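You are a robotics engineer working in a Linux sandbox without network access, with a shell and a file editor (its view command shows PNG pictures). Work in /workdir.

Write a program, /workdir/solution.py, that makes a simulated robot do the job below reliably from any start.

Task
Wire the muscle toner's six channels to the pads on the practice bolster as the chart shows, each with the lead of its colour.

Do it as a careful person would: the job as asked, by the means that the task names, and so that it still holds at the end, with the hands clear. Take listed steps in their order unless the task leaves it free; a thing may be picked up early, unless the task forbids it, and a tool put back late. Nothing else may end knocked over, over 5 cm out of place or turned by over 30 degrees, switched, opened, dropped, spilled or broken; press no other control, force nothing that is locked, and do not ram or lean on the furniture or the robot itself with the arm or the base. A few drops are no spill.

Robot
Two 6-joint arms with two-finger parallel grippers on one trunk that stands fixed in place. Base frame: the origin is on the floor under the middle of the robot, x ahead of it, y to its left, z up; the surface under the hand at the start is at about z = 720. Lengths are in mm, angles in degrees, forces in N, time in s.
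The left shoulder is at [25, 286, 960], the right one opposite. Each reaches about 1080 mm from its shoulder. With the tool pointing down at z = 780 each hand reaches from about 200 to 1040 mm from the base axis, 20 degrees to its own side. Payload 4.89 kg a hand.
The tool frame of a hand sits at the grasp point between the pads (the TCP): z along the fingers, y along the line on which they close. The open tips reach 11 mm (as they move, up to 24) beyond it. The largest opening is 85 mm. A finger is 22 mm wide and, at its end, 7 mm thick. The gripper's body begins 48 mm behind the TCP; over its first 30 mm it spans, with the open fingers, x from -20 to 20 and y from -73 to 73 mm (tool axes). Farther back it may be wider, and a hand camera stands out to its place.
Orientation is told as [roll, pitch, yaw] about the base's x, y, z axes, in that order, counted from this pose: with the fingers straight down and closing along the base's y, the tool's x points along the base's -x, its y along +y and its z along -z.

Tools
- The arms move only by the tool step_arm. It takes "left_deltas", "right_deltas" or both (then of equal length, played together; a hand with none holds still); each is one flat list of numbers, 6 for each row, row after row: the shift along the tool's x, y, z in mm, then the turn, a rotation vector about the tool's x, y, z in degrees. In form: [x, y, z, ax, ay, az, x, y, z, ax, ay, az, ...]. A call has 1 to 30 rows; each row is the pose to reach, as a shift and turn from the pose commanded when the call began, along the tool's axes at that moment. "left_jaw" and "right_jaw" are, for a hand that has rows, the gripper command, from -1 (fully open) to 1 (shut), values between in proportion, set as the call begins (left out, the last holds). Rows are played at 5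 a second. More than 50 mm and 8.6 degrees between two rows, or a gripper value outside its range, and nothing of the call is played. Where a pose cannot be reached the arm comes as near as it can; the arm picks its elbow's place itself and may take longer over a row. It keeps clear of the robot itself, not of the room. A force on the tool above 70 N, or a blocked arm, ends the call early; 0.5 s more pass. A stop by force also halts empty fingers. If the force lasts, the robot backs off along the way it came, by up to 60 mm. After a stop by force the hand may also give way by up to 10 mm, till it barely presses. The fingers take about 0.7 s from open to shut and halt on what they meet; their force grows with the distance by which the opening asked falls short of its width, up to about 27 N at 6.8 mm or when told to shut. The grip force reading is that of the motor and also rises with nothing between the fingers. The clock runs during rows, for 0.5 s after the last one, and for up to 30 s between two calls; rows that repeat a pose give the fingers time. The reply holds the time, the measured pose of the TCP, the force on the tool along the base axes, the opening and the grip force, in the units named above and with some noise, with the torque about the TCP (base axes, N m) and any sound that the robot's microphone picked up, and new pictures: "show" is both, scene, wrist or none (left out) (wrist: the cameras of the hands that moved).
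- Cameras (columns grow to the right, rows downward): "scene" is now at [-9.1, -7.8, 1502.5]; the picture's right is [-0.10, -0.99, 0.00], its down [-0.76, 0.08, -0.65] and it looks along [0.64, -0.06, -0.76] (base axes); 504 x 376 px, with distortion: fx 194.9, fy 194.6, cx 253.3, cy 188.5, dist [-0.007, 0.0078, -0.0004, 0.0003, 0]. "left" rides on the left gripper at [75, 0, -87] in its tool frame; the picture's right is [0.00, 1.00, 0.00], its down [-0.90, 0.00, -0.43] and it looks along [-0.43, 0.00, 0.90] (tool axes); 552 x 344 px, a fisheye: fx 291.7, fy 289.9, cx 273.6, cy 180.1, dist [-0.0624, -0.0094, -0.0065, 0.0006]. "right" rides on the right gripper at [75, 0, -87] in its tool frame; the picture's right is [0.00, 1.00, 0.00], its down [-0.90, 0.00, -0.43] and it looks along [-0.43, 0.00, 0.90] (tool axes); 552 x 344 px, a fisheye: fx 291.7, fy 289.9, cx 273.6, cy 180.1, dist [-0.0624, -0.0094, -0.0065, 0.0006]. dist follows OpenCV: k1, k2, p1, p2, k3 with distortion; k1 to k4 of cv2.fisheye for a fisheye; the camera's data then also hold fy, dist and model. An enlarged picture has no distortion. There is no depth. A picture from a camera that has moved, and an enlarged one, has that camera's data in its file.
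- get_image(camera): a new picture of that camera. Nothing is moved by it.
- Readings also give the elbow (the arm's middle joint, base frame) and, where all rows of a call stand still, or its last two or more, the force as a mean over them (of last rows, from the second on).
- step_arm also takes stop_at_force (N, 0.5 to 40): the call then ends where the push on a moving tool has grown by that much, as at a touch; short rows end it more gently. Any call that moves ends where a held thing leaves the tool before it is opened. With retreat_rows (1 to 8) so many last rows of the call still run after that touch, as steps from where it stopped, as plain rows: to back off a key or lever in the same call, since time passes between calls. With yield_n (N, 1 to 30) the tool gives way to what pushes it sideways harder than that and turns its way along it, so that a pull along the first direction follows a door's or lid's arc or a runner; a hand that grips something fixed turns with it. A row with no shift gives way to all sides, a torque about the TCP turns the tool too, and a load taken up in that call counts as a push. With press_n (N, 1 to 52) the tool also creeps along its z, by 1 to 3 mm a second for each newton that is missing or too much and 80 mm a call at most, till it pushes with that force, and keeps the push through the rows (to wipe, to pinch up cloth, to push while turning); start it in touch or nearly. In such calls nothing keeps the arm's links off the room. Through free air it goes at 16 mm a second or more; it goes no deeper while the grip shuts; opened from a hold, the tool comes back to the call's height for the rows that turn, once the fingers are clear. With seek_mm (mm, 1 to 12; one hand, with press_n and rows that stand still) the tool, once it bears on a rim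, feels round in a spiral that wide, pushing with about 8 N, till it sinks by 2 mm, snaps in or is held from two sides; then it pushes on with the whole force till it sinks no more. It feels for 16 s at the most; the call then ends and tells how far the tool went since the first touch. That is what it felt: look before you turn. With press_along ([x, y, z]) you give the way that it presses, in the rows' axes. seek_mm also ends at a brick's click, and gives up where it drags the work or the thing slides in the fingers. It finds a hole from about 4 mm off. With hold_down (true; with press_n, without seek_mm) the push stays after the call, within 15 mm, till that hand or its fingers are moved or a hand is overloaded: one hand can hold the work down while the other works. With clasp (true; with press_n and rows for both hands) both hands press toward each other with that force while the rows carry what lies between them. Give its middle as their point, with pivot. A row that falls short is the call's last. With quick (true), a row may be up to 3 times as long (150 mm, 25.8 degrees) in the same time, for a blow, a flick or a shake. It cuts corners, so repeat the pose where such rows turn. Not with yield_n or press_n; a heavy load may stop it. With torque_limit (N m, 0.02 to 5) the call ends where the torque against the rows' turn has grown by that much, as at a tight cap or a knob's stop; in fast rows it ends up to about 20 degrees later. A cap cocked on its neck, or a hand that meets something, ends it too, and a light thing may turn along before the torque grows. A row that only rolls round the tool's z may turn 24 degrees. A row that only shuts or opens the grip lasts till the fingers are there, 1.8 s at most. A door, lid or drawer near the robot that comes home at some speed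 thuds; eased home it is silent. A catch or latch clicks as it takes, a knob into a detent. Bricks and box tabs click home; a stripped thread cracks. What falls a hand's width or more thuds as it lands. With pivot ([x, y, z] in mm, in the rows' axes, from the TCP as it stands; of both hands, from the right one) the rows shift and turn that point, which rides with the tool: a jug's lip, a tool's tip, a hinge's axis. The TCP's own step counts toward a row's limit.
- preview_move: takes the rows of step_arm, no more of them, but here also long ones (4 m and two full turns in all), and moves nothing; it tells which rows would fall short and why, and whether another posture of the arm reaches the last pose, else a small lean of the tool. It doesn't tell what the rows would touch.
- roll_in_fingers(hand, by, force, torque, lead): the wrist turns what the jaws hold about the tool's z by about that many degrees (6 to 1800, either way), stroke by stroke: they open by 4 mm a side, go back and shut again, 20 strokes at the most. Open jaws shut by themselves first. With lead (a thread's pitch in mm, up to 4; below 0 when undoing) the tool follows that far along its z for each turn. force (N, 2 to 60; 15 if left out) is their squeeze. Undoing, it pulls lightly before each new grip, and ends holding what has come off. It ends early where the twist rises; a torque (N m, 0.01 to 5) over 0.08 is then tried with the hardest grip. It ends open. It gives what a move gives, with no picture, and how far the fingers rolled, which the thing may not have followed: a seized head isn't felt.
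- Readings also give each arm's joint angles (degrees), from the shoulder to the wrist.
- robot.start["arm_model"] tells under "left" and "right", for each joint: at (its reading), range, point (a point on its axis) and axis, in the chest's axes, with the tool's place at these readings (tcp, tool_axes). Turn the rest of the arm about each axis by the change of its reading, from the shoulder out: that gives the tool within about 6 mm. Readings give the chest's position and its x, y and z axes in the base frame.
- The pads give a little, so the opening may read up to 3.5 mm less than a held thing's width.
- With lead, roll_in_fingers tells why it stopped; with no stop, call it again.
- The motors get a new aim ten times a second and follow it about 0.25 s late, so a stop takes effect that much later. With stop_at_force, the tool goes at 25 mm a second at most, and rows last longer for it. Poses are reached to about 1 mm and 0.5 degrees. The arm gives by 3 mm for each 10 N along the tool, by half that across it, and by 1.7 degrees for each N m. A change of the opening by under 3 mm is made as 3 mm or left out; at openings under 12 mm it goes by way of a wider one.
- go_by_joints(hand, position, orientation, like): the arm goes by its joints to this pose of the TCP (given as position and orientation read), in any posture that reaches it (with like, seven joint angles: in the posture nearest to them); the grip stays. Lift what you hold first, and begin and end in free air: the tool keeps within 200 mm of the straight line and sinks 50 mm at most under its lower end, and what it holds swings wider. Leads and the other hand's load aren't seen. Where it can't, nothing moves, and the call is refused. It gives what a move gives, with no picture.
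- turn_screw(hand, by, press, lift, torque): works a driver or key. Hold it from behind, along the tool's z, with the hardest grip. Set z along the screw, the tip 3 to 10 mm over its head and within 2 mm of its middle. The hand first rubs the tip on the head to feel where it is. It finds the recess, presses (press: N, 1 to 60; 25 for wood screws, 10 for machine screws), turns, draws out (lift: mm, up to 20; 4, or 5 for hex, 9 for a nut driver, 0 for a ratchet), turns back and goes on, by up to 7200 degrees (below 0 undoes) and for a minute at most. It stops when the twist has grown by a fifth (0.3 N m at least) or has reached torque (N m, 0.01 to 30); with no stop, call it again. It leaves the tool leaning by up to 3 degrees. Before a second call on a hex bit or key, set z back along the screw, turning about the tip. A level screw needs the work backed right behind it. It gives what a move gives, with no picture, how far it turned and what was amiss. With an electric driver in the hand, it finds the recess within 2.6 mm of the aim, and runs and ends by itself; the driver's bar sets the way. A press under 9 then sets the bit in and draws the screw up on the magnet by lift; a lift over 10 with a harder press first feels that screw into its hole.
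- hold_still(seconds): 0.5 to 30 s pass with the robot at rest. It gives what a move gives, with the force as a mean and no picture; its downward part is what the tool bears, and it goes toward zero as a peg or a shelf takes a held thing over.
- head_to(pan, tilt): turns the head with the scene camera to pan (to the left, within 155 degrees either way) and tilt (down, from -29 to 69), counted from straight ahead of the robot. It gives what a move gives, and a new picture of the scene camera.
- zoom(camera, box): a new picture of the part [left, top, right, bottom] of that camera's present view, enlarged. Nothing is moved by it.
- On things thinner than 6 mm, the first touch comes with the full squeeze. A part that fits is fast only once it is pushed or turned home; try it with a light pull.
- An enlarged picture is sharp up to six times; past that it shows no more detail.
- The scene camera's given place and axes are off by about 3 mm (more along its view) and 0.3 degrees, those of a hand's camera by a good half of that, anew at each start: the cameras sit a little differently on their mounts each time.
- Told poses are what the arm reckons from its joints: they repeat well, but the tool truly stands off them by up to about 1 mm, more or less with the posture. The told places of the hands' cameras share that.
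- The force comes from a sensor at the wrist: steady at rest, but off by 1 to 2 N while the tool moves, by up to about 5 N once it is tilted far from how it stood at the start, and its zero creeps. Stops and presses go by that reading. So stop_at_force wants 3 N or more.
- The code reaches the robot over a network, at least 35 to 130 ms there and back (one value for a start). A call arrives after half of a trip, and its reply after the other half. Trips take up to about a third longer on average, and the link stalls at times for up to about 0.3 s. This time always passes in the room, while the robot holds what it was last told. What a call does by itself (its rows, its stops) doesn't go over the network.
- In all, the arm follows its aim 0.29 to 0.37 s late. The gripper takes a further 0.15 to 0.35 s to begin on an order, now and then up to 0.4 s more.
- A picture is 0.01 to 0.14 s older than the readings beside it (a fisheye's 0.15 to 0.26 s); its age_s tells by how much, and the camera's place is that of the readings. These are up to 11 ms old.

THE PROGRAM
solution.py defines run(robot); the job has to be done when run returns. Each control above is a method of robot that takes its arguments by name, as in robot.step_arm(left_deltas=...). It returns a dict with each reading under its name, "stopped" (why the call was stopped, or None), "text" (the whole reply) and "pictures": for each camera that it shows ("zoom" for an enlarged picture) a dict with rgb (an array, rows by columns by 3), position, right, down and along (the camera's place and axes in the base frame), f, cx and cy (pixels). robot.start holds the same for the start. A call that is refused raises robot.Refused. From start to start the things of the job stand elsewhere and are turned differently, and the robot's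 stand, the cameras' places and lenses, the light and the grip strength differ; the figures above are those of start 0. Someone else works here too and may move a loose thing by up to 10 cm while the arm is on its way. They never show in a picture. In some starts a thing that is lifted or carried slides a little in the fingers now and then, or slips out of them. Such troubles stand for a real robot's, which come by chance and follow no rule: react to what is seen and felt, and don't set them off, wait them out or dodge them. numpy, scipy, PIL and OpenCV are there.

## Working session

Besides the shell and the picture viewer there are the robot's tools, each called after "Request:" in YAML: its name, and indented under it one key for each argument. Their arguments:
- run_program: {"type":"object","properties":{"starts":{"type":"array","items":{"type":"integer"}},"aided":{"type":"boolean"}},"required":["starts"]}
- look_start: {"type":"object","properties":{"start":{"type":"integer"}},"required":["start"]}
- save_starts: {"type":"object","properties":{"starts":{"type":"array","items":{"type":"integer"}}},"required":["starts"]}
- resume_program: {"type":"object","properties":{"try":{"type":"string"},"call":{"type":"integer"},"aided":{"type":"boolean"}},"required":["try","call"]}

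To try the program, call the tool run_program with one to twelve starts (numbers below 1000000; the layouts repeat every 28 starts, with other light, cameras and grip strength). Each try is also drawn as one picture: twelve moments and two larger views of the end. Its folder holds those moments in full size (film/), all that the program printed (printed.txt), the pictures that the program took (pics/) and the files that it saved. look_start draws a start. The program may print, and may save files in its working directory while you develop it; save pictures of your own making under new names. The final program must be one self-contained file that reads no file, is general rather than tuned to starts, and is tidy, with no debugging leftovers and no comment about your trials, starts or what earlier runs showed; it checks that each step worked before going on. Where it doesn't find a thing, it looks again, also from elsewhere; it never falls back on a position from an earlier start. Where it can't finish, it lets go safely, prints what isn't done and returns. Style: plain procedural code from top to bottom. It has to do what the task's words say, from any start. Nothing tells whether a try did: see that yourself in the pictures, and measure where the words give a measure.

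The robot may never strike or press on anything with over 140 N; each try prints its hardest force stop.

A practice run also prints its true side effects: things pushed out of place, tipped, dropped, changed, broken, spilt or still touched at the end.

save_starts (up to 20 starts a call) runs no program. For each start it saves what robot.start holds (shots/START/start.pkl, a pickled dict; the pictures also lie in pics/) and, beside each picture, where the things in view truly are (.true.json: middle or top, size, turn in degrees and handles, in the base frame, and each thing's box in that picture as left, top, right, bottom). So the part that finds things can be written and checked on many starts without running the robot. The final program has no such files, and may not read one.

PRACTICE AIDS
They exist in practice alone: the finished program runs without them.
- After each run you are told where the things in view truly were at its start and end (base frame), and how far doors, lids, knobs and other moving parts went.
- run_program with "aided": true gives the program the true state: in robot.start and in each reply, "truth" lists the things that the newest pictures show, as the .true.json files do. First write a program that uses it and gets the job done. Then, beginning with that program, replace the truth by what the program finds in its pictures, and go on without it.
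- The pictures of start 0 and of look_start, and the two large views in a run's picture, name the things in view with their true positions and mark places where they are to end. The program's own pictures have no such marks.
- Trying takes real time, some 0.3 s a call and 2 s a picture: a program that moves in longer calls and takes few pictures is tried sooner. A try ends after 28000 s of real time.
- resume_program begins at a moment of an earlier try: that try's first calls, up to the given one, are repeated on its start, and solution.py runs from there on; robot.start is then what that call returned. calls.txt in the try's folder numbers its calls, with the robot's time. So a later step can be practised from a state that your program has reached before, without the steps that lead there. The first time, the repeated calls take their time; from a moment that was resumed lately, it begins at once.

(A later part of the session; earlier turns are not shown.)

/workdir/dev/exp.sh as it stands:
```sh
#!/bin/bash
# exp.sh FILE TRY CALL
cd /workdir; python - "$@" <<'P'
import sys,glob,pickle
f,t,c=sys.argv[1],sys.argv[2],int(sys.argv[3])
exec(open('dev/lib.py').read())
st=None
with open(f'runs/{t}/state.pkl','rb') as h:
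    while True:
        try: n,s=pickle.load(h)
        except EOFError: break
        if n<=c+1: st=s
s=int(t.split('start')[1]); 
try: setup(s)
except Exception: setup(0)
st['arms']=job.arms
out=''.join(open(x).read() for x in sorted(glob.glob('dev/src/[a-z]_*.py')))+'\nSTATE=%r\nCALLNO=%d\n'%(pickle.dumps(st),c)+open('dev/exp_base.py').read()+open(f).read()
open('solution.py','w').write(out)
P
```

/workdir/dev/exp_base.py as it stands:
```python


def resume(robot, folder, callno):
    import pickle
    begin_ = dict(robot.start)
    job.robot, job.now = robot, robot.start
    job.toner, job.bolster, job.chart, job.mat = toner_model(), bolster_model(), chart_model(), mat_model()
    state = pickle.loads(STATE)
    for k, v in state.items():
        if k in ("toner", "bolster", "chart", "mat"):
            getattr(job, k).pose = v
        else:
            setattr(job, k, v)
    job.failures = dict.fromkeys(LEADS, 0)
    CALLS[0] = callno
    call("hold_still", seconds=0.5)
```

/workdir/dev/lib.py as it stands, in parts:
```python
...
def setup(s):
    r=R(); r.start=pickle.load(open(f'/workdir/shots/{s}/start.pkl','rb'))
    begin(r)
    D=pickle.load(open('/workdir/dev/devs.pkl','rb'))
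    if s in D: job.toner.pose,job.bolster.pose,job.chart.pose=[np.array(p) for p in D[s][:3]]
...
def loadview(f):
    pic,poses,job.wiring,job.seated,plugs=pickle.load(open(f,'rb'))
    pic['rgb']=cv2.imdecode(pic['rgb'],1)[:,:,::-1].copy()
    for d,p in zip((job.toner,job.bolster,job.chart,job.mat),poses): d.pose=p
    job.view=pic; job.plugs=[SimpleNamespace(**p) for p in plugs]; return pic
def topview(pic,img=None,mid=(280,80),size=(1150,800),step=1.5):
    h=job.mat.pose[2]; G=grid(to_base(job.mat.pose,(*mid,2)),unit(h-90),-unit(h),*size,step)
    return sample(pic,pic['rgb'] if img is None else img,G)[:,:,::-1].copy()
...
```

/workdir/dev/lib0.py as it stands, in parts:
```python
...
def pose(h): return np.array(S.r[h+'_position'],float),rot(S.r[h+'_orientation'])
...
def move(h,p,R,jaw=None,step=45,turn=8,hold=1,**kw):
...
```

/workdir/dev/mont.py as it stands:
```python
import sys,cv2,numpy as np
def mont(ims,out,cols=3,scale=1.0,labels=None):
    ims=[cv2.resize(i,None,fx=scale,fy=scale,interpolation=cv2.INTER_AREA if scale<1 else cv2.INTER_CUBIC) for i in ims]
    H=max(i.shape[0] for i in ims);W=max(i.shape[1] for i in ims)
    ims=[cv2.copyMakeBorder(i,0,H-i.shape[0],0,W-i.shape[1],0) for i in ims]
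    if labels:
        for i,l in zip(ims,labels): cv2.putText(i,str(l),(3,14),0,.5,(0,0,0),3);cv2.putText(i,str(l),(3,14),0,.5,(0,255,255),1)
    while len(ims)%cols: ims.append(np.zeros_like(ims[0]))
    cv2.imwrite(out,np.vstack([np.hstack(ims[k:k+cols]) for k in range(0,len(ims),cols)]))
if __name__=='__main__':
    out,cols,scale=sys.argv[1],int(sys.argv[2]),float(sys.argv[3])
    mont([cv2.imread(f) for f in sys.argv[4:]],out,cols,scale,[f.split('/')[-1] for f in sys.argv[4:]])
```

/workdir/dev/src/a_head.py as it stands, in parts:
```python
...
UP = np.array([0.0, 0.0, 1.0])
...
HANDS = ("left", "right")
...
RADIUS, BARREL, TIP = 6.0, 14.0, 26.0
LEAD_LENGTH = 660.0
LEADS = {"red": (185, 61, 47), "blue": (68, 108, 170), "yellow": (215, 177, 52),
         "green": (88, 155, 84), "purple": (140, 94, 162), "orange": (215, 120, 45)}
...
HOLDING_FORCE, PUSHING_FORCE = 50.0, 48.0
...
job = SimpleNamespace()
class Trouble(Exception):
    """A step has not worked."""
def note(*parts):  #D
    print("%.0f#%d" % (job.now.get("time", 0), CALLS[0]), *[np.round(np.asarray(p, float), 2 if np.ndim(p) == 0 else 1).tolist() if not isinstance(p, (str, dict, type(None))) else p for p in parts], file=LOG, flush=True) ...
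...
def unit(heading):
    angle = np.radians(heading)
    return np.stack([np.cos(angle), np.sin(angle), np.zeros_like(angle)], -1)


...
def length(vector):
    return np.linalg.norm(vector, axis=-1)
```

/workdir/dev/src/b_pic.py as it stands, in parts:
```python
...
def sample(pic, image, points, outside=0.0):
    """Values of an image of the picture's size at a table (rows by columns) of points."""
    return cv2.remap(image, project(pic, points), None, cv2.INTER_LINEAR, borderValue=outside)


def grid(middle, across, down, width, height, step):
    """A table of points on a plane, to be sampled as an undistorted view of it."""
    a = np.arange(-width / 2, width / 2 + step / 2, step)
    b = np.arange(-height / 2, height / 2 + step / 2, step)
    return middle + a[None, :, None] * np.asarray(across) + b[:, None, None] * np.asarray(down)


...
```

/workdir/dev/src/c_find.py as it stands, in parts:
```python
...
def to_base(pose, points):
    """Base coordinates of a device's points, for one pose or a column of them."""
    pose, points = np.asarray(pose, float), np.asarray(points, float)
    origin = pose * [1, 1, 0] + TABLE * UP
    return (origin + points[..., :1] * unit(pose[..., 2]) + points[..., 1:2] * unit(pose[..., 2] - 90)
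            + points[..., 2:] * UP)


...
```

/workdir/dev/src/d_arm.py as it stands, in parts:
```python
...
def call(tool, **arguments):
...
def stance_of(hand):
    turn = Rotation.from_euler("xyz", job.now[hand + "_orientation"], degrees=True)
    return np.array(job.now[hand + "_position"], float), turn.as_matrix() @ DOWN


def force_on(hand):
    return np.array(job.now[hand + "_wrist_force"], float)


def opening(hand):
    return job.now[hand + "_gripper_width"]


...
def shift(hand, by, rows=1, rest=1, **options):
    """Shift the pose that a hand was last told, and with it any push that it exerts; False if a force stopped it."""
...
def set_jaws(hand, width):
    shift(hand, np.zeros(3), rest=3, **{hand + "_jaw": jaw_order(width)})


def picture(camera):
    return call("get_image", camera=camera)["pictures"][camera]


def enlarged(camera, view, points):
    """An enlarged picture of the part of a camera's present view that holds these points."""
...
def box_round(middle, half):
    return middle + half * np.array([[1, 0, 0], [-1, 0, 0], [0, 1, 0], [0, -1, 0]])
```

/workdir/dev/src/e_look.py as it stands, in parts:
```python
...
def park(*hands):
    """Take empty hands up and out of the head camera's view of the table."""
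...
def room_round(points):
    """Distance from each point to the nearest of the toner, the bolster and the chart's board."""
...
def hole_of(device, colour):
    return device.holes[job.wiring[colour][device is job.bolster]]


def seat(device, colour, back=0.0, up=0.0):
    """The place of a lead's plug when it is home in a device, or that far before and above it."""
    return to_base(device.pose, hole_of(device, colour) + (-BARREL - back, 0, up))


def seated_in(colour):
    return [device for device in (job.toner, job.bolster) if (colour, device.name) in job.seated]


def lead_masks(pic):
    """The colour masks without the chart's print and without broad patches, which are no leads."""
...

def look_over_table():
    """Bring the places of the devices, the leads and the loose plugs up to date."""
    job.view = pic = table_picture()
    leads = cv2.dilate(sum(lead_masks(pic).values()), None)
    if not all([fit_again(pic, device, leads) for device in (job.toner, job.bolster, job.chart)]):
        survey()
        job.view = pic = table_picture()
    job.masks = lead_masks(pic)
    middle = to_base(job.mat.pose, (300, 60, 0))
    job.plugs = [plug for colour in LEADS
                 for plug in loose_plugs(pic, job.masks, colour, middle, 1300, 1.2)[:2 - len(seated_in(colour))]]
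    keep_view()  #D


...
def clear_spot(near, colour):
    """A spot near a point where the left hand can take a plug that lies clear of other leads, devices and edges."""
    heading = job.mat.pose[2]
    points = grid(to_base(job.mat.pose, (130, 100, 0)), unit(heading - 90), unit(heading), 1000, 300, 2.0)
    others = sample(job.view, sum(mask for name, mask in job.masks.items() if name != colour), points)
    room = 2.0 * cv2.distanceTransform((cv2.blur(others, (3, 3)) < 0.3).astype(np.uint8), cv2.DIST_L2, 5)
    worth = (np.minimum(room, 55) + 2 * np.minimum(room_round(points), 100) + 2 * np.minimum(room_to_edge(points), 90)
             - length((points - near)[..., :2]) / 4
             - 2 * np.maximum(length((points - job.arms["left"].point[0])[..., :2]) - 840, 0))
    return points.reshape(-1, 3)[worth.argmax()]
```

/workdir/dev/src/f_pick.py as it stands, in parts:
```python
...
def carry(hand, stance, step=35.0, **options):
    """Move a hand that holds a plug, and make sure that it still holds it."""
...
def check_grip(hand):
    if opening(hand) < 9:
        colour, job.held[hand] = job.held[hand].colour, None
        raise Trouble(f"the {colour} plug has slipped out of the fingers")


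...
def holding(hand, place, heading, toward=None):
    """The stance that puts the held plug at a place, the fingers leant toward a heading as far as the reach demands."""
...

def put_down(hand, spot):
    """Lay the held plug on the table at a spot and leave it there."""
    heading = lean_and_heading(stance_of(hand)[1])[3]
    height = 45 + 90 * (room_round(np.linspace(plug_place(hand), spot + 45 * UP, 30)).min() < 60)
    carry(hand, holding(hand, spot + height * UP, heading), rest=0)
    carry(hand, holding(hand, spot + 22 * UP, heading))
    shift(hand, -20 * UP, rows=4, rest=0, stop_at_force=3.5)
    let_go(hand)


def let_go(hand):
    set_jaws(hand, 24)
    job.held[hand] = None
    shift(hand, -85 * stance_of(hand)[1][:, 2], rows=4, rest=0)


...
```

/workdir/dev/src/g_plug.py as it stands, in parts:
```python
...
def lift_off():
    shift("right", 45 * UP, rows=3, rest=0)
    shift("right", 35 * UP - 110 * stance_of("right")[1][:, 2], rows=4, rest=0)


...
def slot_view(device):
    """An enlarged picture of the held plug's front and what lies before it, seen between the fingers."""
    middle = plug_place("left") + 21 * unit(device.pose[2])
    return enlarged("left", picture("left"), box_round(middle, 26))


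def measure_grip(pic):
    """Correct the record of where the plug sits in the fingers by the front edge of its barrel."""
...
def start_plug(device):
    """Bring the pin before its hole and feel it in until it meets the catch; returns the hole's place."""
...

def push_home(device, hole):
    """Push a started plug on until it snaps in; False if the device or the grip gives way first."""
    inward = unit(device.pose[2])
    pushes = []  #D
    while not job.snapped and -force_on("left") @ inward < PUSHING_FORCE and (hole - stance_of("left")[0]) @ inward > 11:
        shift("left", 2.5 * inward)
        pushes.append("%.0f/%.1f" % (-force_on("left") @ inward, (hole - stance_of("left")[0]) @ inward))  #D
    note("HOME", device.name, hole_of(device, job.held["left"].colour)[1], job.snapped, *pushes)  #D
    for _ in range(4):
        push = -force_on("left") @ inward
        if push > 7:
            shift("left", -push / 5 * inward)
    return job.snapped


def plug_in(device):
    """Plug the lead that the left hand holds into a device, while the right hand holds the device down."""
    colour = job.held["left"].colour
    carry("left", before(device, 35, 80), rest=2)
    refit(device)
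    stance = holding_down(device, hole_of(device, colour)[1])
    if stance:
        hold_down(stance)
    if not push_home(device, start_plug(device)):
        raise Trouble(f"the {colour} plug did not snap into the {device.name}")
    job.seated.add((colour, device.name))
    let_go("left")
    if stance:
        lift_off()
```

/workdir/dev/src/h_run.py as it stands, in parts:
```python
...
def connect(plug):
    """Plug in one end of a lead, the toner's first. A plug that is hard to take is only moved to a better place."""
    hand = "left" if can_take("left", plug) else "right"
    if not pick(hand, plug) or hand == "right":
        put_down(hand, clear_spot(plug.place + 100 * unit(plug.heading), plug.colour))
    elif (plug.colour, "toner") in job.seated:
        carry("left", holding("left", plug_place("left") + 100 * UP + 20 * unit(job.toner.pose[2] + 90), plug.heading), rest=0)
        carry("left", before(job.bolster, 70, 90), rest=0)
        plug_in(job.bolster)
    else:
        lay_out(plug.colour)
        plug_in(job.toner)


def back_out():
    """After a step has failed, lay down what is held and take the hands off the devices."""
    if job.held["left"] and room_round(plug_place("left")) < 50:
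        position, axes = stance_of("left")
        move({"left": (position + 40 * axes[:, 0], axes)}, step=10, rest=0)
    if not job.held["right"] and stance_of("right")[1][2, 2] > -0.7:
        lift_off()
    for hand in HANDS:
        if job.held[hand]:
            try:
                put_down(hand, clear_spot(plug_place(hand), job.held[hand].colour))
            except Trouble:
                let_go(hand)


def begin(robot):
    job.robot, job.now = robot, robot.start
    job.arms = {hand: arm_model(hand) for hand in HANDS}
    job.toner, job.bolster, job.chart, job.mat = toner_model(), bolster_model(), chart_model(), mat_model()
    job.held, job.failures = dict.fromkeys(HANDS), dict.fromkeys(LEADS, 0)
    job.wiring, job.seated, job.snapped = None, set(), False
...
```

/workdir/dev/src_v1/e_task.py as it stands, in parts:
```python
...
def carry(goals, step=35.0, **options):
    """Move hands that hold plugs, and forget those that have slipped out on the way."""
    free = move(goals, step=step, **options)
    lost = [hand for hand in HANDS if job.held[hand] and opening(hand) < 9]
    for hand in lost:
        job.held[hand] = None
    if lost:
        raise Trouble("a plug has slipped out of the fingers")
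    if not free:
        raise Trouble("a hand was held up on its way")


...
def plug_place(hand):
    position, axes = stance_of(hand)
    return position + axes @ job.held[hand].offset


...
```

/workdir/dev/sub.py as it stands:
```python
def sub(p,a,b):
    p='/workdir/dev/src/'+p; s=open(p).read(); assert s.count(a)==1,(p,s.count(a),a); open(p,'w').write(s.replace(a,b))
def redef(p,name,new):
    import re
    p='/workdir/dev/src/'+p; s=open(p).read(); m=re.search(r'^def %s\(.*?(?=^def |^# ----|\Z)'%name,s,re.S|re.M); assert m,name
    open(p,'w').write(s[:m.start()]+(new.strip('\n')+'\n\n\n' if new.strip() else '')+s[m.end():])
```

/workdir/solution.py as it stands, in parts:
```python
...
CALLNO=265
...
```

Request:
resume_program:
  try: "023_start8"
  call: 265

```text
start 8: the program ran to its end; ended at 548 s after 15 calls; force stops 0; side effects: toner is still touched; toner red lead a is still touched; picture: runs/026_start8/film.png
truly, at the start (base frame, mm): red toner lead middle [704.0, -281.0, 724.0]; red toner plug middle [548.0, -149.0, 726.0], turned 51.0 degrees; red toner plug middle [588.0, -210.0, 726.0], turned 42.0 degrees; blue toner lead middle [684.0, -409.0, 724.0]; blue toner plug middle [548.0, -265.0, 726.0], turned 49.0 degrees; blue toner plug middle [568.0, -322.0, 726.0], turned 49.0 degrees; yellow toner lead middle [819.0, -325.0, 724.0]; yellow toner plug middle [692.0, -186.0, 726.0], turned 74.0 degrees; yellow toner plug middle [744.0, -223.0, 726.0], turned 74.0 degrees; green toner lead middle [602.0, -345.0, 723.0]; green toner plug middle [456.0, -209.0, 726.0], turned 46.0 degrees; green toner plug middle [486.0, -262.0, 726.0], turned 47.0 degrees; purple toner lead middle [713.0, -322.0, 723.0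]; purple toner plug middle [616.0, -137.0, 726.0], turned 39.0 degrees; purple toner plug middle [654.0, -214.0, 727.0], turned 5.0 degrees; orange toner lead middle [703.0, -379.0, 723.0]
truly, at the end (base frame, mm): red toner lead middle [779.0, 291.0, 730.0]; red toner plug middle [1004.0, 395.0, 755.0], turned -134.0 degrees; red toner plug middle [553.0, 90.0, 726.0], turned 131.0 degrees; blue toner lead middle [756.0, 308.0, 730.0]; yellow toner lead middle [758.0, 265.0, 736.0]; yellow toner plug middle [944.0, 333.0, 756.0], turned -134.0 degrees; green toner lead middle [756.0, 418.0, 698.0]; green toner plug middle [914.0, 302.0, 756.0], turned -134.0 degrees; green toner plug middle [835.0, 334.0, 726.0], turned 72.0 degrees; orange toner lead middle [705.0, -375.0, 723.0]; muscle toner middle [992.0, 257.0, 767.0], turned -134.0 degrees; purple face towel middle [1220.0, 372.0, 743.0], its own corners [[1224.0, 478.0, 728.0], [1109.0, 372.0, 739.0], [1215.0, 277.0, 753.0], [1271.0, 400.0, 763.0]], 29% lying open; white towel dish middle [1220.0, 372.0, 740.0], turned -135.0 degrees; practice bolster middle [729.0, 65.0, 754.0], turned -136.0 degrees; lead chart middle [1011.0, -53.0, 853.0], turned -126.0 degrees
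```

```bash
cd /workdir; ls runs | tail -3; for r in $(ls runs | tail -2); do grep ' S ' runs/$r/log.txt; ls runs/$r/pics | grep png; done
```

```text
024_start3
025_start1
026_start8
805#418 S 4.45 -0.7 2.34 F -0.78 0.78 0.3 M -1.06 -0.2 0.0
807#422 S 4.45 -0.71 2.36 F -2.34 -1.76 3.9 M -0.5 0.6 0.0
808#423 S 4.44 -0.68 2.28 F -4.46 -1.47 8.0 M 0.07 0.4 0.0
809#426 S 4.49 -0.64 2.35 F -12.73 -1.38 10.3 M -0.14 0.3 0.0
810#427 S 4.49 -0.68 2.21 F -18.89 -2.56 11.7 M -1.34 0.6 0.0
811#428 S 5.42 -0.72 1.07 F -23.05 -1.07 10.6 M -2.47 0.3 0.0
812#429 S 8.25 -0.41 -1.83 F -19.73 -1.29 3.0 M -3.39 0.3 0.0
814#430 S 11.57 -0.35 -3.23 F -16.62 -2.85 0.7 M -2.9 0.6 0.0
815#431 S 11.58 -0.28 -3.25 F -22.21 -2.77 2.4 M -3.04 0.7 0.0
816#432 S 16.28 -0.29 -4.24 F -17.26 -3.21 -0.3 M -2.83 0.6 0.0
817#433 S 18.08 -0.44 -4.15 F -20.8 -3.2 0.2 M -2.9 0.5 1.0
467_left.png
468_zoom.png
469_right.png
472_left.png
473_zoom.png
482_left.png
483_zoom.png
539#266 S 7.92 -1.55 -1.43 F -1.25 -1.02 -1.0 M 1.72 0.1 0.0
541#270 S 7.95 -1.25 -1.32 F 1.56 -6.19 -5.3 M 1.38 1.4 0.0
542#271 S 7.85 -1.18 -1.33 F 2.42 -7.02 -6.6 M 0.89 1.6 0.0
543#274 S 7.91 -1.04 -1.24 F -3.31 -6.94 -6.3 M 0.26 1.9 0.0
544#275 S 7.88 -1.08 -1.07 F -11.06 -5.06 -5.0 M -0.88 1.7 0.0
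546#276 S 7.95 -1.32 -1.2 F -18.06 -1.83 -4.1 M -1.89 1.0 0.0
547#277 S 8.86 -1.31 -1.11 F -23.03 -1.38 -2.9 M -2.38 1.2 0.0
548#278 S 12.45 -1.4 -0.63 F -18.99 -1.36 -3.4 M -3.23 1.2 1.0
307_left.png
308_zoom.png
309_right.png
312_left.png
313_zoom.png
320_left.png
321_zoom.png
```

```bash
cd /workdir; python - <<'E'
import cv2,numpy as np,sys
sys.path.insert(0,'dev')
from mont import mont
fs=['025_start1/pics/468_zoom','025_start1/pics/469_right','025_start1/pics/483_zoom','026_start8/pics/308_zoom','026_start8/pics/309_right','026_start8/pics/321_zoom']
ims=[cv2.resize(cv2.imread('runs/%s.png'%f),(552,376)) for f in fs]
mont(ims,'v/a.png',3,1,fs)
E
cat > dev/e1.py <<'E'
def run(robot):
    resume(robot, "", CALLNO)
    colour = job.held["left"].colour
    device = job.bolster if (colour, "toner") in job.seated else job.toner
    inward, side = unit(device.pose[2]), unit(device.pose[2] - 90)
    U, Z, D = {417: (-0.7, 2.34, 4.45), 265: (-1.55, -1.43, 7.92)}[CALLNO]
    hole = plug_place("left") + TIP * inward - D * inward - U * side - Z * UP
    def state():
        tip = plug_place("left") + TIP * inward - hole
        F = force_on("left")
        note("S", tip @ inward, tip @ side, tip[2], "F", F @ inward, F @ side, F[2], "M", np.array(job.now["left_moment"]) @ side * 10, job.now["left_moment"][2] * 10, job.snapped)
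        return tip
    tip = state()
    def rock(angles, advance):
        position, axes = stance_of("left")
        rows = [np.r_[advance * inward @ axes, a * side @ axes] for a in angles]
        call("step_arm", left_deltas=np.ravel(rows).tolist(), pivot=((plug_place("left") + (TIP - 3) * inward - position) @ axes).tolist())
    if MODE:
        rock([np.degrees(Z / 23)] * 2, 0)
        state()
    for _ in range(8):
        rock([AMP, AMP, -AMP, -AMP, 0, 0], 2.5)
        state()
        if job.snapped:
            break
E
echo 'MODE, AMP = 1, 0' >> dev/e1.py; dev/exp.sh dev/e1.py 023_start1 417
```

```text
(no output)
```

Request:
resume_program:
  try: "023_start1"
  call: 417

```text
start 1: the program ran to its end; ended at 822 s after 10 calls; force stops 0; side effects: bolster is still touched; toner red lead b is still touched; picture: runs/027_start1/film.png
truly, at the start (base frame, mm): red toner lead middle [706.0, -300.0, 723.0]; red toner plug middle [561.0, -153.0, 726.0], turned 47.0 degrees; red toner plug middle [602.0, -216.0, 726.0], turned 40.0 degrees; blue toner lead middle [563.0, -345.0, 723.0]; blue toner plug middle [501.0, -157.0, 726.0], turned 20.0 degrees; blue toner plug middle [502.0, -221.0, 726.0], turned 20.0 degrees; yellow toner lead middle [783.0, -280.0, 722.0]; yellow toner plug middle [642.0, -138.0, 726.0], turned 46.0 degrees; yellow toner plug middle [669.0, -194.0, 726.0], turned 47.0 degrees; green toner lead middle [719.0, -449.0, 722.0]; green toner plug middle [554.0, -334.0, 726.0], turned 58.0 degrees; green toner plug middle [594.0, -384.0, 726.0], turned 58.0 degrees; purple toner lead middle [753.0, -306.0, 728.0]; purple toner plug middle [613.0, -161.0, 726.0], turned 43.0 degrees; purple toner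 plug middle [646.0, -215.0, 726.0], turned 44.0 degrees; orange toner lead middle [807.0, -384.0, 727.0]
truly, at the end (base frame, mm): red toner lead middle [749.0, 316.0, 747.0]; red toner plug middle [986.0, 401.0, 756.0], turned 48.0 degrees; red toner plug middle [700.0, 121.0, 776.0], turned -129.0 degrees; blue toner lead middle [796.0, 302.0, 746.0]; blue toner plug middle [958.0, 368.0, 756.0], turned -132.0 degrees; blue toner plug middle [768.0, 183.0, 775.0], turned -135.0 degrees; yellow toner lead middle [713.0, 257.0, 734.0]; yellow toner plug middle [929.0, 336.0, 756.0], turned -132.0 degrees; yellow toner plug middle [637.0, 54.0, 775.0], turned -135.0 degrees; green toner lead middle [724.0, 276.0, 741.0]; green toner plug middle [901.0, 303.0, 756.0], turned -132.0 degrees; green toner plug middle [736.0, 150.0, 775.0], turned -135.0 degrees; purple toner lead middle [630.0, 237.0, 734.0]; purple toner plug middle [871.0, 272.0, 756.0], turned -132.0 degrees; purple toner plug middle [605.0, 21.0, 775.0], turned -134.0 degrees; orange toner lead middle [695.0, -157.0, 723.0]
```

```bash
cd /workdir; for r in $(ls runs | tail -1); do grep ' S ' runs/$r/log.txt; done
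```

```text
805#418 S 4.45 -0.7 2.34 F -0.78 0.64 0.2 M -1.13 -0.1 0.0
806#419 S 4.48 -0.52 0.29 F -2.19 0.5 0.2 M -1.84 -0.1 0.0
808#420 S 5.12 -0.52 0.47 F -8.56 0.24 2.2 M -1.48 -0.4 0.0
810#421 S 5.37 -0.52 0.25 F -13.72 0.32 2.9 M -1.55 -0.3 0.0
812#422 S 5.42 -0.53 0.32 F -22.06 -0.79 4.1 M -1.98 -0.1 0.0
814#423 S 5.64 -0.56 0.17 F -28.42 0.64 5.0 M -4.1 -0.6 0.0
816#424 S 7.91 -0.47 -0.96 F -28.64 0.57 2.3 M -4.59 -0.5 0.0
818#425 S 12.61 -0.66 -1.75 F -21.71 -0.44 -2.0 M -4.17 -0.1 0.0
820#426 S 13.39 -0.82 -1.87 F -26.52 -1.84 -1.0 M -4.95 0.2 0.0
822#427 S 15.8 -0.68 -1.97 F -25.74 -2.05 -1.1 M -5.02 0.3 0.0
```

View /workdir/v/a.png

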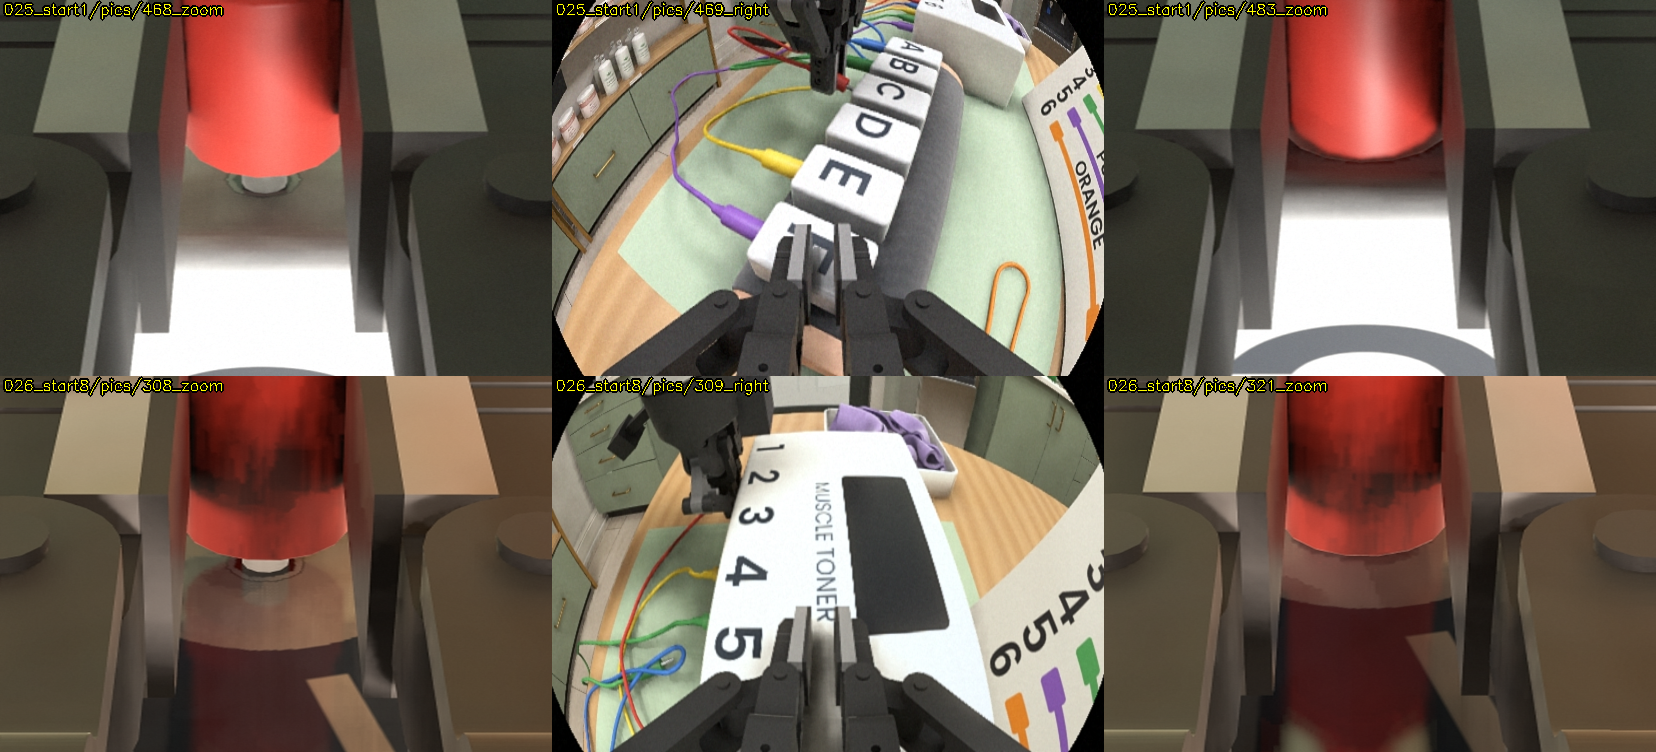

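```bash
cd /workdir; cat > dev/e2.py <<'E'
def run(robot):
    resume(robot, "", CALLNO)
    colour = job.held["left"].colour
    device = job.bolster if (colour, "toner") in job.seated else job.toner
    inward, side = unit(device.pose[2]), unit(device.pose[2] - 90)
    U, Z, D = {417: (-0.7, 2.34, 4.45), 265: (-1.55, -1.43, 7.92)}[CALLNO]
    hole = plug_place("left") + TIP * inward - D * inward - U * side - Z * UP
    def state():
        tip = plug_place("left") + TIP * inward - hole
        F = force_on("left")
        note("S", tip @ inward, tip @ side, tip[2], "F", F @ inward, F @ side, F[2], "M", np.array(job.now["left_moment"]) @ side * 10, job.now["left_moment"][2] * 10, job.snapped, opening("left"))
        return tip
    def side_view():
        enlarged("right", picture("right"), box_round(hole - 25 * inward, 45))
    side_view()
    set_jaws("left", 18)
    side_view()
    shift("left", -23 * inward - (Z + 3) * UP, rows=3)
    side_view()
    set_jaws("left", 0)
    state()
    side_view()
    for _ in range(10):
        shift("left", 2.5 * inward)
        state()
        if job.snapped:
            break
    side_view()
E
dev/exp.sh dev/e2.py 023_start1 417
```

```text
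(no output)
```

Request:
resume_program:
  try: "023_start1"
  call: 417

```text
start 1: the program ran to its end; ended at 819 s after 20 calls; force stops 0; side effects: bolster is still touched; toner red lead b is still touched; toner red lead is still touched; picture: runs/028_start1/film.png
truly, at the start (base frame, mm): red toner lead middle [706.0, -300.0, 723.0]; red toner plug middle [561.0, -153.0, 726.0], turned 47.0 degrees; red toner plug middle [602.0, -216.0, 726.0], turned 40.0 degrees; blue toner lead middle [563.0, -345.0, 723.0]; blue toner plug middle [501.0, -157.0, 726.0], turned 20.0 degrees; blue toner plug middle [502.0, -221.0, 726.0], turned 20.0 degrees; yellow toner lead middle [783.0, -280.0, 722.0]; yellow toner plug middle [642.0, -138.0, 726.0], turned 46.0 degrees; yellow toner plug middle [669.0, -194.0, 726.0], turned 47.0 degrees; green toner lead middle [719.0, -449.0, 722.0]; green toner plug middle [554.0, -334.0, 726.0], turned 58.0 degrees; green toner plug middle [594.0, -384.0, 726.0], turned 58.0 degrees; purple toner lead middle [753.0, -306.0, 728.0]; purple toner plug middle [613.0, -161.0, 726.0], turned 43.0 degrees; purple toner plug middle [646.0, -215.0, 726.0], turned 44.0 degrees; orange toner lead middle [807.0, -384.0, 727.0]
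truly, at the end (base frame, mm): red toner lead middle [750.0, 315.0, 746.0]; red toner plug middle [986.0, 401.0, 756.0], turned 48.0 degrees; red toner plug middle [702.0, 119.0, 775.0], turned -133.0 degrees; blue toner lead middle [795.0, 302.0, 746.0]; blue toner plug middle [958.0, 368.0, 756.0], turned -132.0 degrees; blue toner plug middle [767.0, 183.0, 775.0], turned -135.0 degrees; yellow toner lead middle [713.0, 257.0, 734.0]; yellow toner plug middle [929.0, 336.0, 756.0], turned -132.0 degrees; yellow toner plug middle [636.0, 54.0, 775.0], turned -135.0 degrees; green toner lead middle [723.0, 276.0, 741.0]; green toner plug middle [901.0, 303.0, 756.0], turned -132.0 degrees; green toner plug middle [735.0, 151.0, 775.0], turned -134.0 degrees; purple toner lead middle [630.0, 237.0, 734.0]; purple toner plug middle [871.0, 272.0, 756.0], turned -132.0 degrees; purple toner plug middle [604.0, 21.0, 775.0], turned -134.0 degrees; orange toner lead middle [695.0, -157.0, 723.0]
```

```bash
cd /workdir; cat > dev/z.py <<'E'
import cv2,numpy as np,sys,glob,os
sys.path.insert(0,'/workdir/dev')
from mont import mont
r=sys.argv[1]; pat=sys.argv[2]; cols=int(sys.argv[3]); sc=float(sys.argv[4]) if len(sys.argv)>4 else 1
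fs=sorted(glob.glob(f'/workdir/runs/{r}/pics/{pat}.png'))
ims=[cv2.resize(cv2.imread(f),(int(504*sc),int(376*sc))) for f in fs]
mont(ims,'/workdir/v/a.png',cols,1,[os.path.basename(f) for f in fs])
E
r=$(ls runs | tail -1); grep ' S ' runs/$r/log.txt; python dev/z.py $r '*zoom' 3
```

```text
812#427 S -18.28 -1.0 -2.99 F -1.13 0.14 -0.2 M -1.27 0.0 0.0 8.1
813#430 S -18.1 -0.93 -3.5 F -4.95 0.44 0.8 M -1.34 -0.2 0.0 8.1
814#431 S -14.67 -1.15 -3.81 F -4.24 -0.13 -0.2 M -1.77 0.1 0.0 8.1
816#432 S -13.82 -1.08 -3.52 F -8.7 0.09 -0.1 M -2.05 -0.1 0.0 8.1
817#433 S -12.82 -1.12 -3.44 F -14.0 0.18 0.2 M -2.54 -0.3 0.0 8.1
818#434 S -11.9 -1.27 -3.46 F -19.37 0.34 1.3 M -3.53 -0.5 0.0 8.1
819#435 S -7.94 -0.93 -3.74 F -14.71 0.46 1.3 M -2.19 -0.1 1.0 8.1
```

View /workdir/v/a.png

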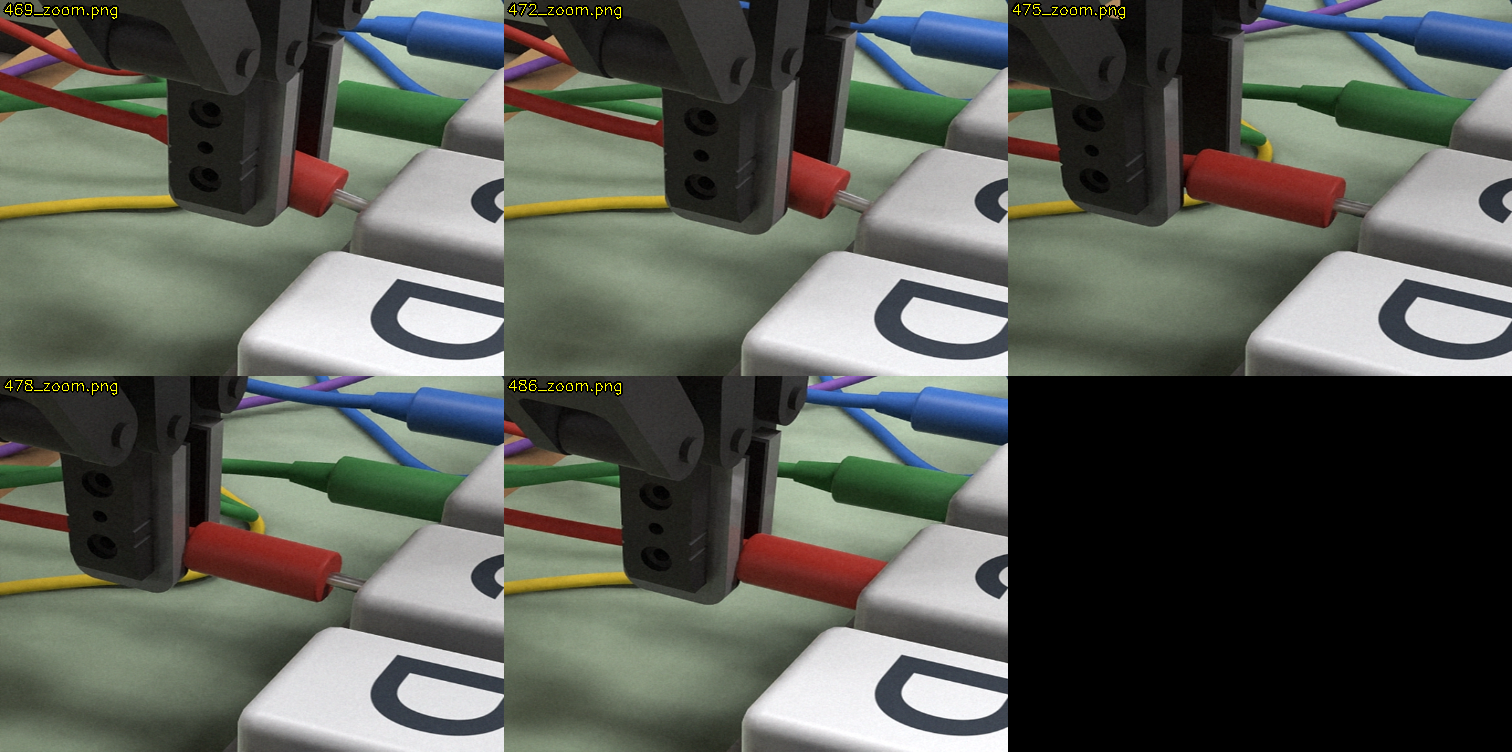

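```bash
cd /workdir; python - <<'E'
exec(open('dev/sub.py').read())
redef('g_plug.py','push_home','''
def push_on(device, hole, force, depth):
    """Push a started plug on until it snaps in, or up to a force or a depth of its pin; then ease the push."""
    inward = unit(device.pose[2])
    pushes = []  #D
    while (not job.snapped and -force_on("left") @ inward < force and (hole - stance_of("left")[0]) @ inward > 11
           and (plug_place("left") - hole) @ inward + TIP < depth and opening("left") > 3):
        shift("left", 2.5 * inward)
        pushes.append("%.0f/%.1f" % (-force_on("left") @ inward, (plug_place("left") - hole) @ inward + TIP))  #D
    note("HOME", device.name, hole_of(device, job.held["left"].colour)[1], job.snapped, "w", opening("left"), *pushes)  #D
    for _ in range(4):
        push = -force_on("left") @ inward
        if push > 7:
            shift("left", -push / 5 * inward)


def grip_anew(hole, along, deep):
    """Open the fingers round a plug whose pin rests in a hole, and shut them at another place along it."""
    place = plug_place("left") * (1, 1, 0) + hole[2] * UP
    job.held["left"].offset = np.array([along, job.held["left"].offset[1], deep])
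    set_jaws("left", 18)
    shift("left", place - plug_place("left"), rows=3)
    set_jaws("left", 0)


def push_home(device, hole):
    """Push a plug home by its barrel or, where that takes more than the pads' friction, from behind its shoulder."""
    push_on(device, hole, 25, 17)
    if not job.snapped:
        measure_grip(slot_view(device))
        grip_anew(hole, -28, 16)
        push_on(device, hole, PUSHING_FORCE, 28)
        if not job.snapped:
            grip_anew(hole, -8, 18)
            check_grip("left")
            raise Trouble(f"the {job.held['left'].colour} plug did not snap into the {device.name}")
''')
sub('g_plug.py','''    if not push_home(device, start_plug(device)):
        raise Trouble(f"the {colour} plug did not snap into the {device.name}")
''','''    push_home(device, start_plug(device))
''')
sub('e_look.py','''             - 2 * np.maximum(length((points - job.arms["left"].point[0])[..., :2]) - 840, 0))
''','''             - 2 * np.maximum(length((points - job.arms["left"].point[0])[..., :2]) - 840, 0))
    for device in seated_in(colour):
        worth -= 3 * np.maximum(length(points - seat(device, colour)) - (LEAD_LENGTH - 130), 0)
''')
sub('e_look.py','''def look_over_table():''','''def seat_shows(device, colour):
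    """How much of a plug's barrel is seen at its seat."""
    barrel = grid(seat(device, colour, 2), unit(device.pose[2]), unit(device.pose[2] + 90), 20, 8, 1.0)
    return sample(job.view, job.masks[colour], barrel).mean()


def look_over_table():''')
sub('e_look.py','''    job.masks = lead_masks(pic)
    middle''','''    job.masks = lead_masks(pic)
    note("seats", [10 * seat_shows(getattr(job, name), colour) for colour, name in job.seated])  #D
    job.seated = {(colour, name) for colour, name in job.seated if seat_shows(getattr(job, name), colour) > 0.1}
    middle''')
redef('f_pick.py','put_down','''
def put_down(hand, spot, heading):
    """Lay the held plug on the table at a spot and leave it there."""
    height = 45 + 90 * (room_round(np.linspace(plug_place(hand), spot + 45 * UP, 30)).min() < 60)
    carry(hand, holding(hand, spot + height * UP, heading), rest=0)
    carry(hand, holding(hand, spot + 22 * UP, heading))
    shift(hand, -20 * UP, rows=4, rest=0, stop_at_force=3.5)
    let_go(hand)
''')
sub('h_run.py','''plug.heading), plug.colour))''','''plug.heading), plug.colour), job.held[hand].heading)''')
redef('h_run.py','back_out','''
def back_out():
    """After a step has failed, take the hands off the devices and lay down what is held, beyond the bolster's end."""
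    if job.held["left"] and room_round(plug_place("left")) < 50:
        position, axes = stance_of("left")
        move({"left": (position + 30 * axes[:, 0], axes)}, step=10, rest=0)
        shift("left", 70 * UP, rows=3, rest=0)
    if not job.held["right"] and stance_of("right")[1][2, 2] > -0.7:
        lift_off()
    for hand in HANDS:
        if job.held[hand]:
            try:
                park(*(other for other in HANDS if not job.held[other]))
                spot = clear_spot(to_base(job.bolster.pose, (-80, 230, 0)), job.held[hand].colour)
                put_down(hand, spot, job.bolster.pose[2] - 90)
            except Trouble:
                pass
        if job.held[hand] or opening(hand) < 15:
            let_go(hand)
''')
E
cat > dev/x.py <<'E'
exec(open('/workdir/dev/lib.py').read())
setup(1)
import collections
for r in ['023_start1','023_start3','023_start7','023_start8']:
    for f in sorted(glob.glob(f'/workdir/runs/{r}/view_*.pkl'))[::3]:
        p=loadview(f); job.masks=lead_masks(p)
        s=[seat_shows(getattr(job,n),c) for c in LEADS for n in ('toner','bolster') if (c,n) in job.seated]
        e=[seat_shows(getattr(job,n),c) for c in LEADS for n in ('toner','bolster') if (c,n) not in job.seated]
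        print(r,f[-7:-4],np.round(sorted(s)[:3],2),np.round(max(e,default=0),2))
E
python dev/x.py
```

```text
023_start1 012 [] 0.0
023_start1 133 [1. 1. 1.] 0.0
023_start1 257 [1. 1. 1.] 0.0
023_start1 393 [1. 1. 1.] 0.0
023_start1 560 [1. 1. 1.] 0.0
023_start3 012 [] 0.0
023_start3 148 [1. 1. 1.] 0.0
023_start3 274 [1. 1. 1.] 0.0
023_start3 385 [1. 1. 1.] 0.0
023_start3 466 [1. 1. 1.] 0.0
023_start3 502 [1. 1. 1.] 0.0
023_start3 538 [1. 1. 1.] 0.0
023_start3 649 [1. 1. 1.] 0.0
023_start7 012 [] 0.0
023_start7 085 [1.] 0.0
023_start7 213 [1. 1. 1.] 0.0
023_start7 337 [1. 1. 1.] 0.0
023_start7 460 [1. 1. 1.] 0.0
023_start8 012 [] 0.0
023_start8 137 [1. 1. 1.] 0.0
023_start8 212 [1. 1. 1.] 0.0
023_start8 291 [1. 1. 1.] 0.0
023_start8 419 [1. 1. 1.] 0.0
023_start8 493 [1. 1. 1.] 0.0
023_start8 576 [1. 1. 1.] 0.0
023_start8 658 [1. 1. 1.] 0.0
```

```bash
cd /workdir; python - <<'E'
exec(open('dev/sub.py').read())
sub('h_run.py','opening(hand) < 15','opening(hand) < 9')
redef('h_run.py','pieces','''
def leads_over(colour):
    """The colours of the leads that lie across a lead, once for each gap that they cut into its picture."""
    _, labels, stats, _ = cv2.connectedComponentsWithStats(cv2.dilate(job.masks[colour].astype(np.uint8), np.ones((2, 2))))
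    disc = cv2.getStructuringElement(cv2.MORPH_ELLIPSE, (21, 21))
    near = sum((cv2.dilate((labels == i).astype(np.uint8), disc) for i in np.flatnonzero(stats[:, 4] > 50)[1:]), 0 * labels)
    count, gaps = cv2.connectedComponents(((near > 1) & (labels == 0)).astype(np.uint8))
    shares = {other: np.bincount(gaps.ravel(), job.masks[other].ravel(), count)[1:] for other in LEADS if other != colour}
    return [other for other, share in shares.items() for _ in np.flatnonzero(share > 12)]
''')
E
cat > dev/x.py <<'E'
exec(open('/workdir/dev/lib.py').read())
import time
setup(1)
ims=[]
for r,n in [('023_start8',91),('023_start8',137),('023_start8',334),('023_start3',12),('023_start1',12),('023_start7',12)]:
    p=loadview(f'/workdir/runs/{r}/view_{n:03d}.pkl'); job.masks=lead_masks(p)
    t=time.time(); print(r,n,{c:leads_over(c) for c in LEADS},time.time()-t)
    if n==12: ims.append(topview(p,None,(420,420),(340,560),0.6))
mont(ims,'/workdir/v/a.png',3,1,['3','1','7'])
E
python dev/x.py
```

```text
023_start8 91 {'red': ['purple', 'purple'], 'blue': ['green'], 'yellow': [], 'green': ['blue', 'blue', 'blue'], 'purple': ['red', 'red', 'orange'], 'orange': ['blue', 'purple', 'purple']} 0.5207774639129639
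023_start8 137 {'red': ['purple', 'purple'], 'blue': [], 'yellow': ['green'], 'green': ['blue'], 'purple': ['red', 'red', 'orange'], 'orange': ['purple']} 0.4675467014312744
023_start8 334 {'red': ['purple'], 'blue': ['red', 'red', 'green', 'purple', 'purple'], 'yellow': ['red', 'red', 'blue', 'blue', 'green', 'green', 'purple', 'purple'], 'green': ['red', 'red', 'blue'], 'purple': [], 'orange': ['purple', 'purple']} 0.532912015914917
023_start3 12 {'red': ['blue', 'orange'], 'blue': ['red', 'red', 'purple'], 'yellow': ['purple', 'purple'], 'green': ['blue', 'blue', 'blue', 'blue'], 'purple': ['blue', 'orange', 'orange'], 'orange': ['purple']} 0.5165791511535645
023_start1 12 {'red': ['purple'], 'blue': [], 'yellow': [], 'green': ['blue', 'blue'], 'purple': ['red', 'blue', 'orange'], 'orange': ['purple']} 0.49373650550842285
023_start7 12 {'red': ['orange'], 'blue': ['purple', 'purple'], 'yellow': ['purple', 'purple'], 'green': [], 'purple': ['blue', 'blue', 'blue', 'blue', 'yellow', 'orange'], 'orange': ['purple']} 0.43683481216430664
```

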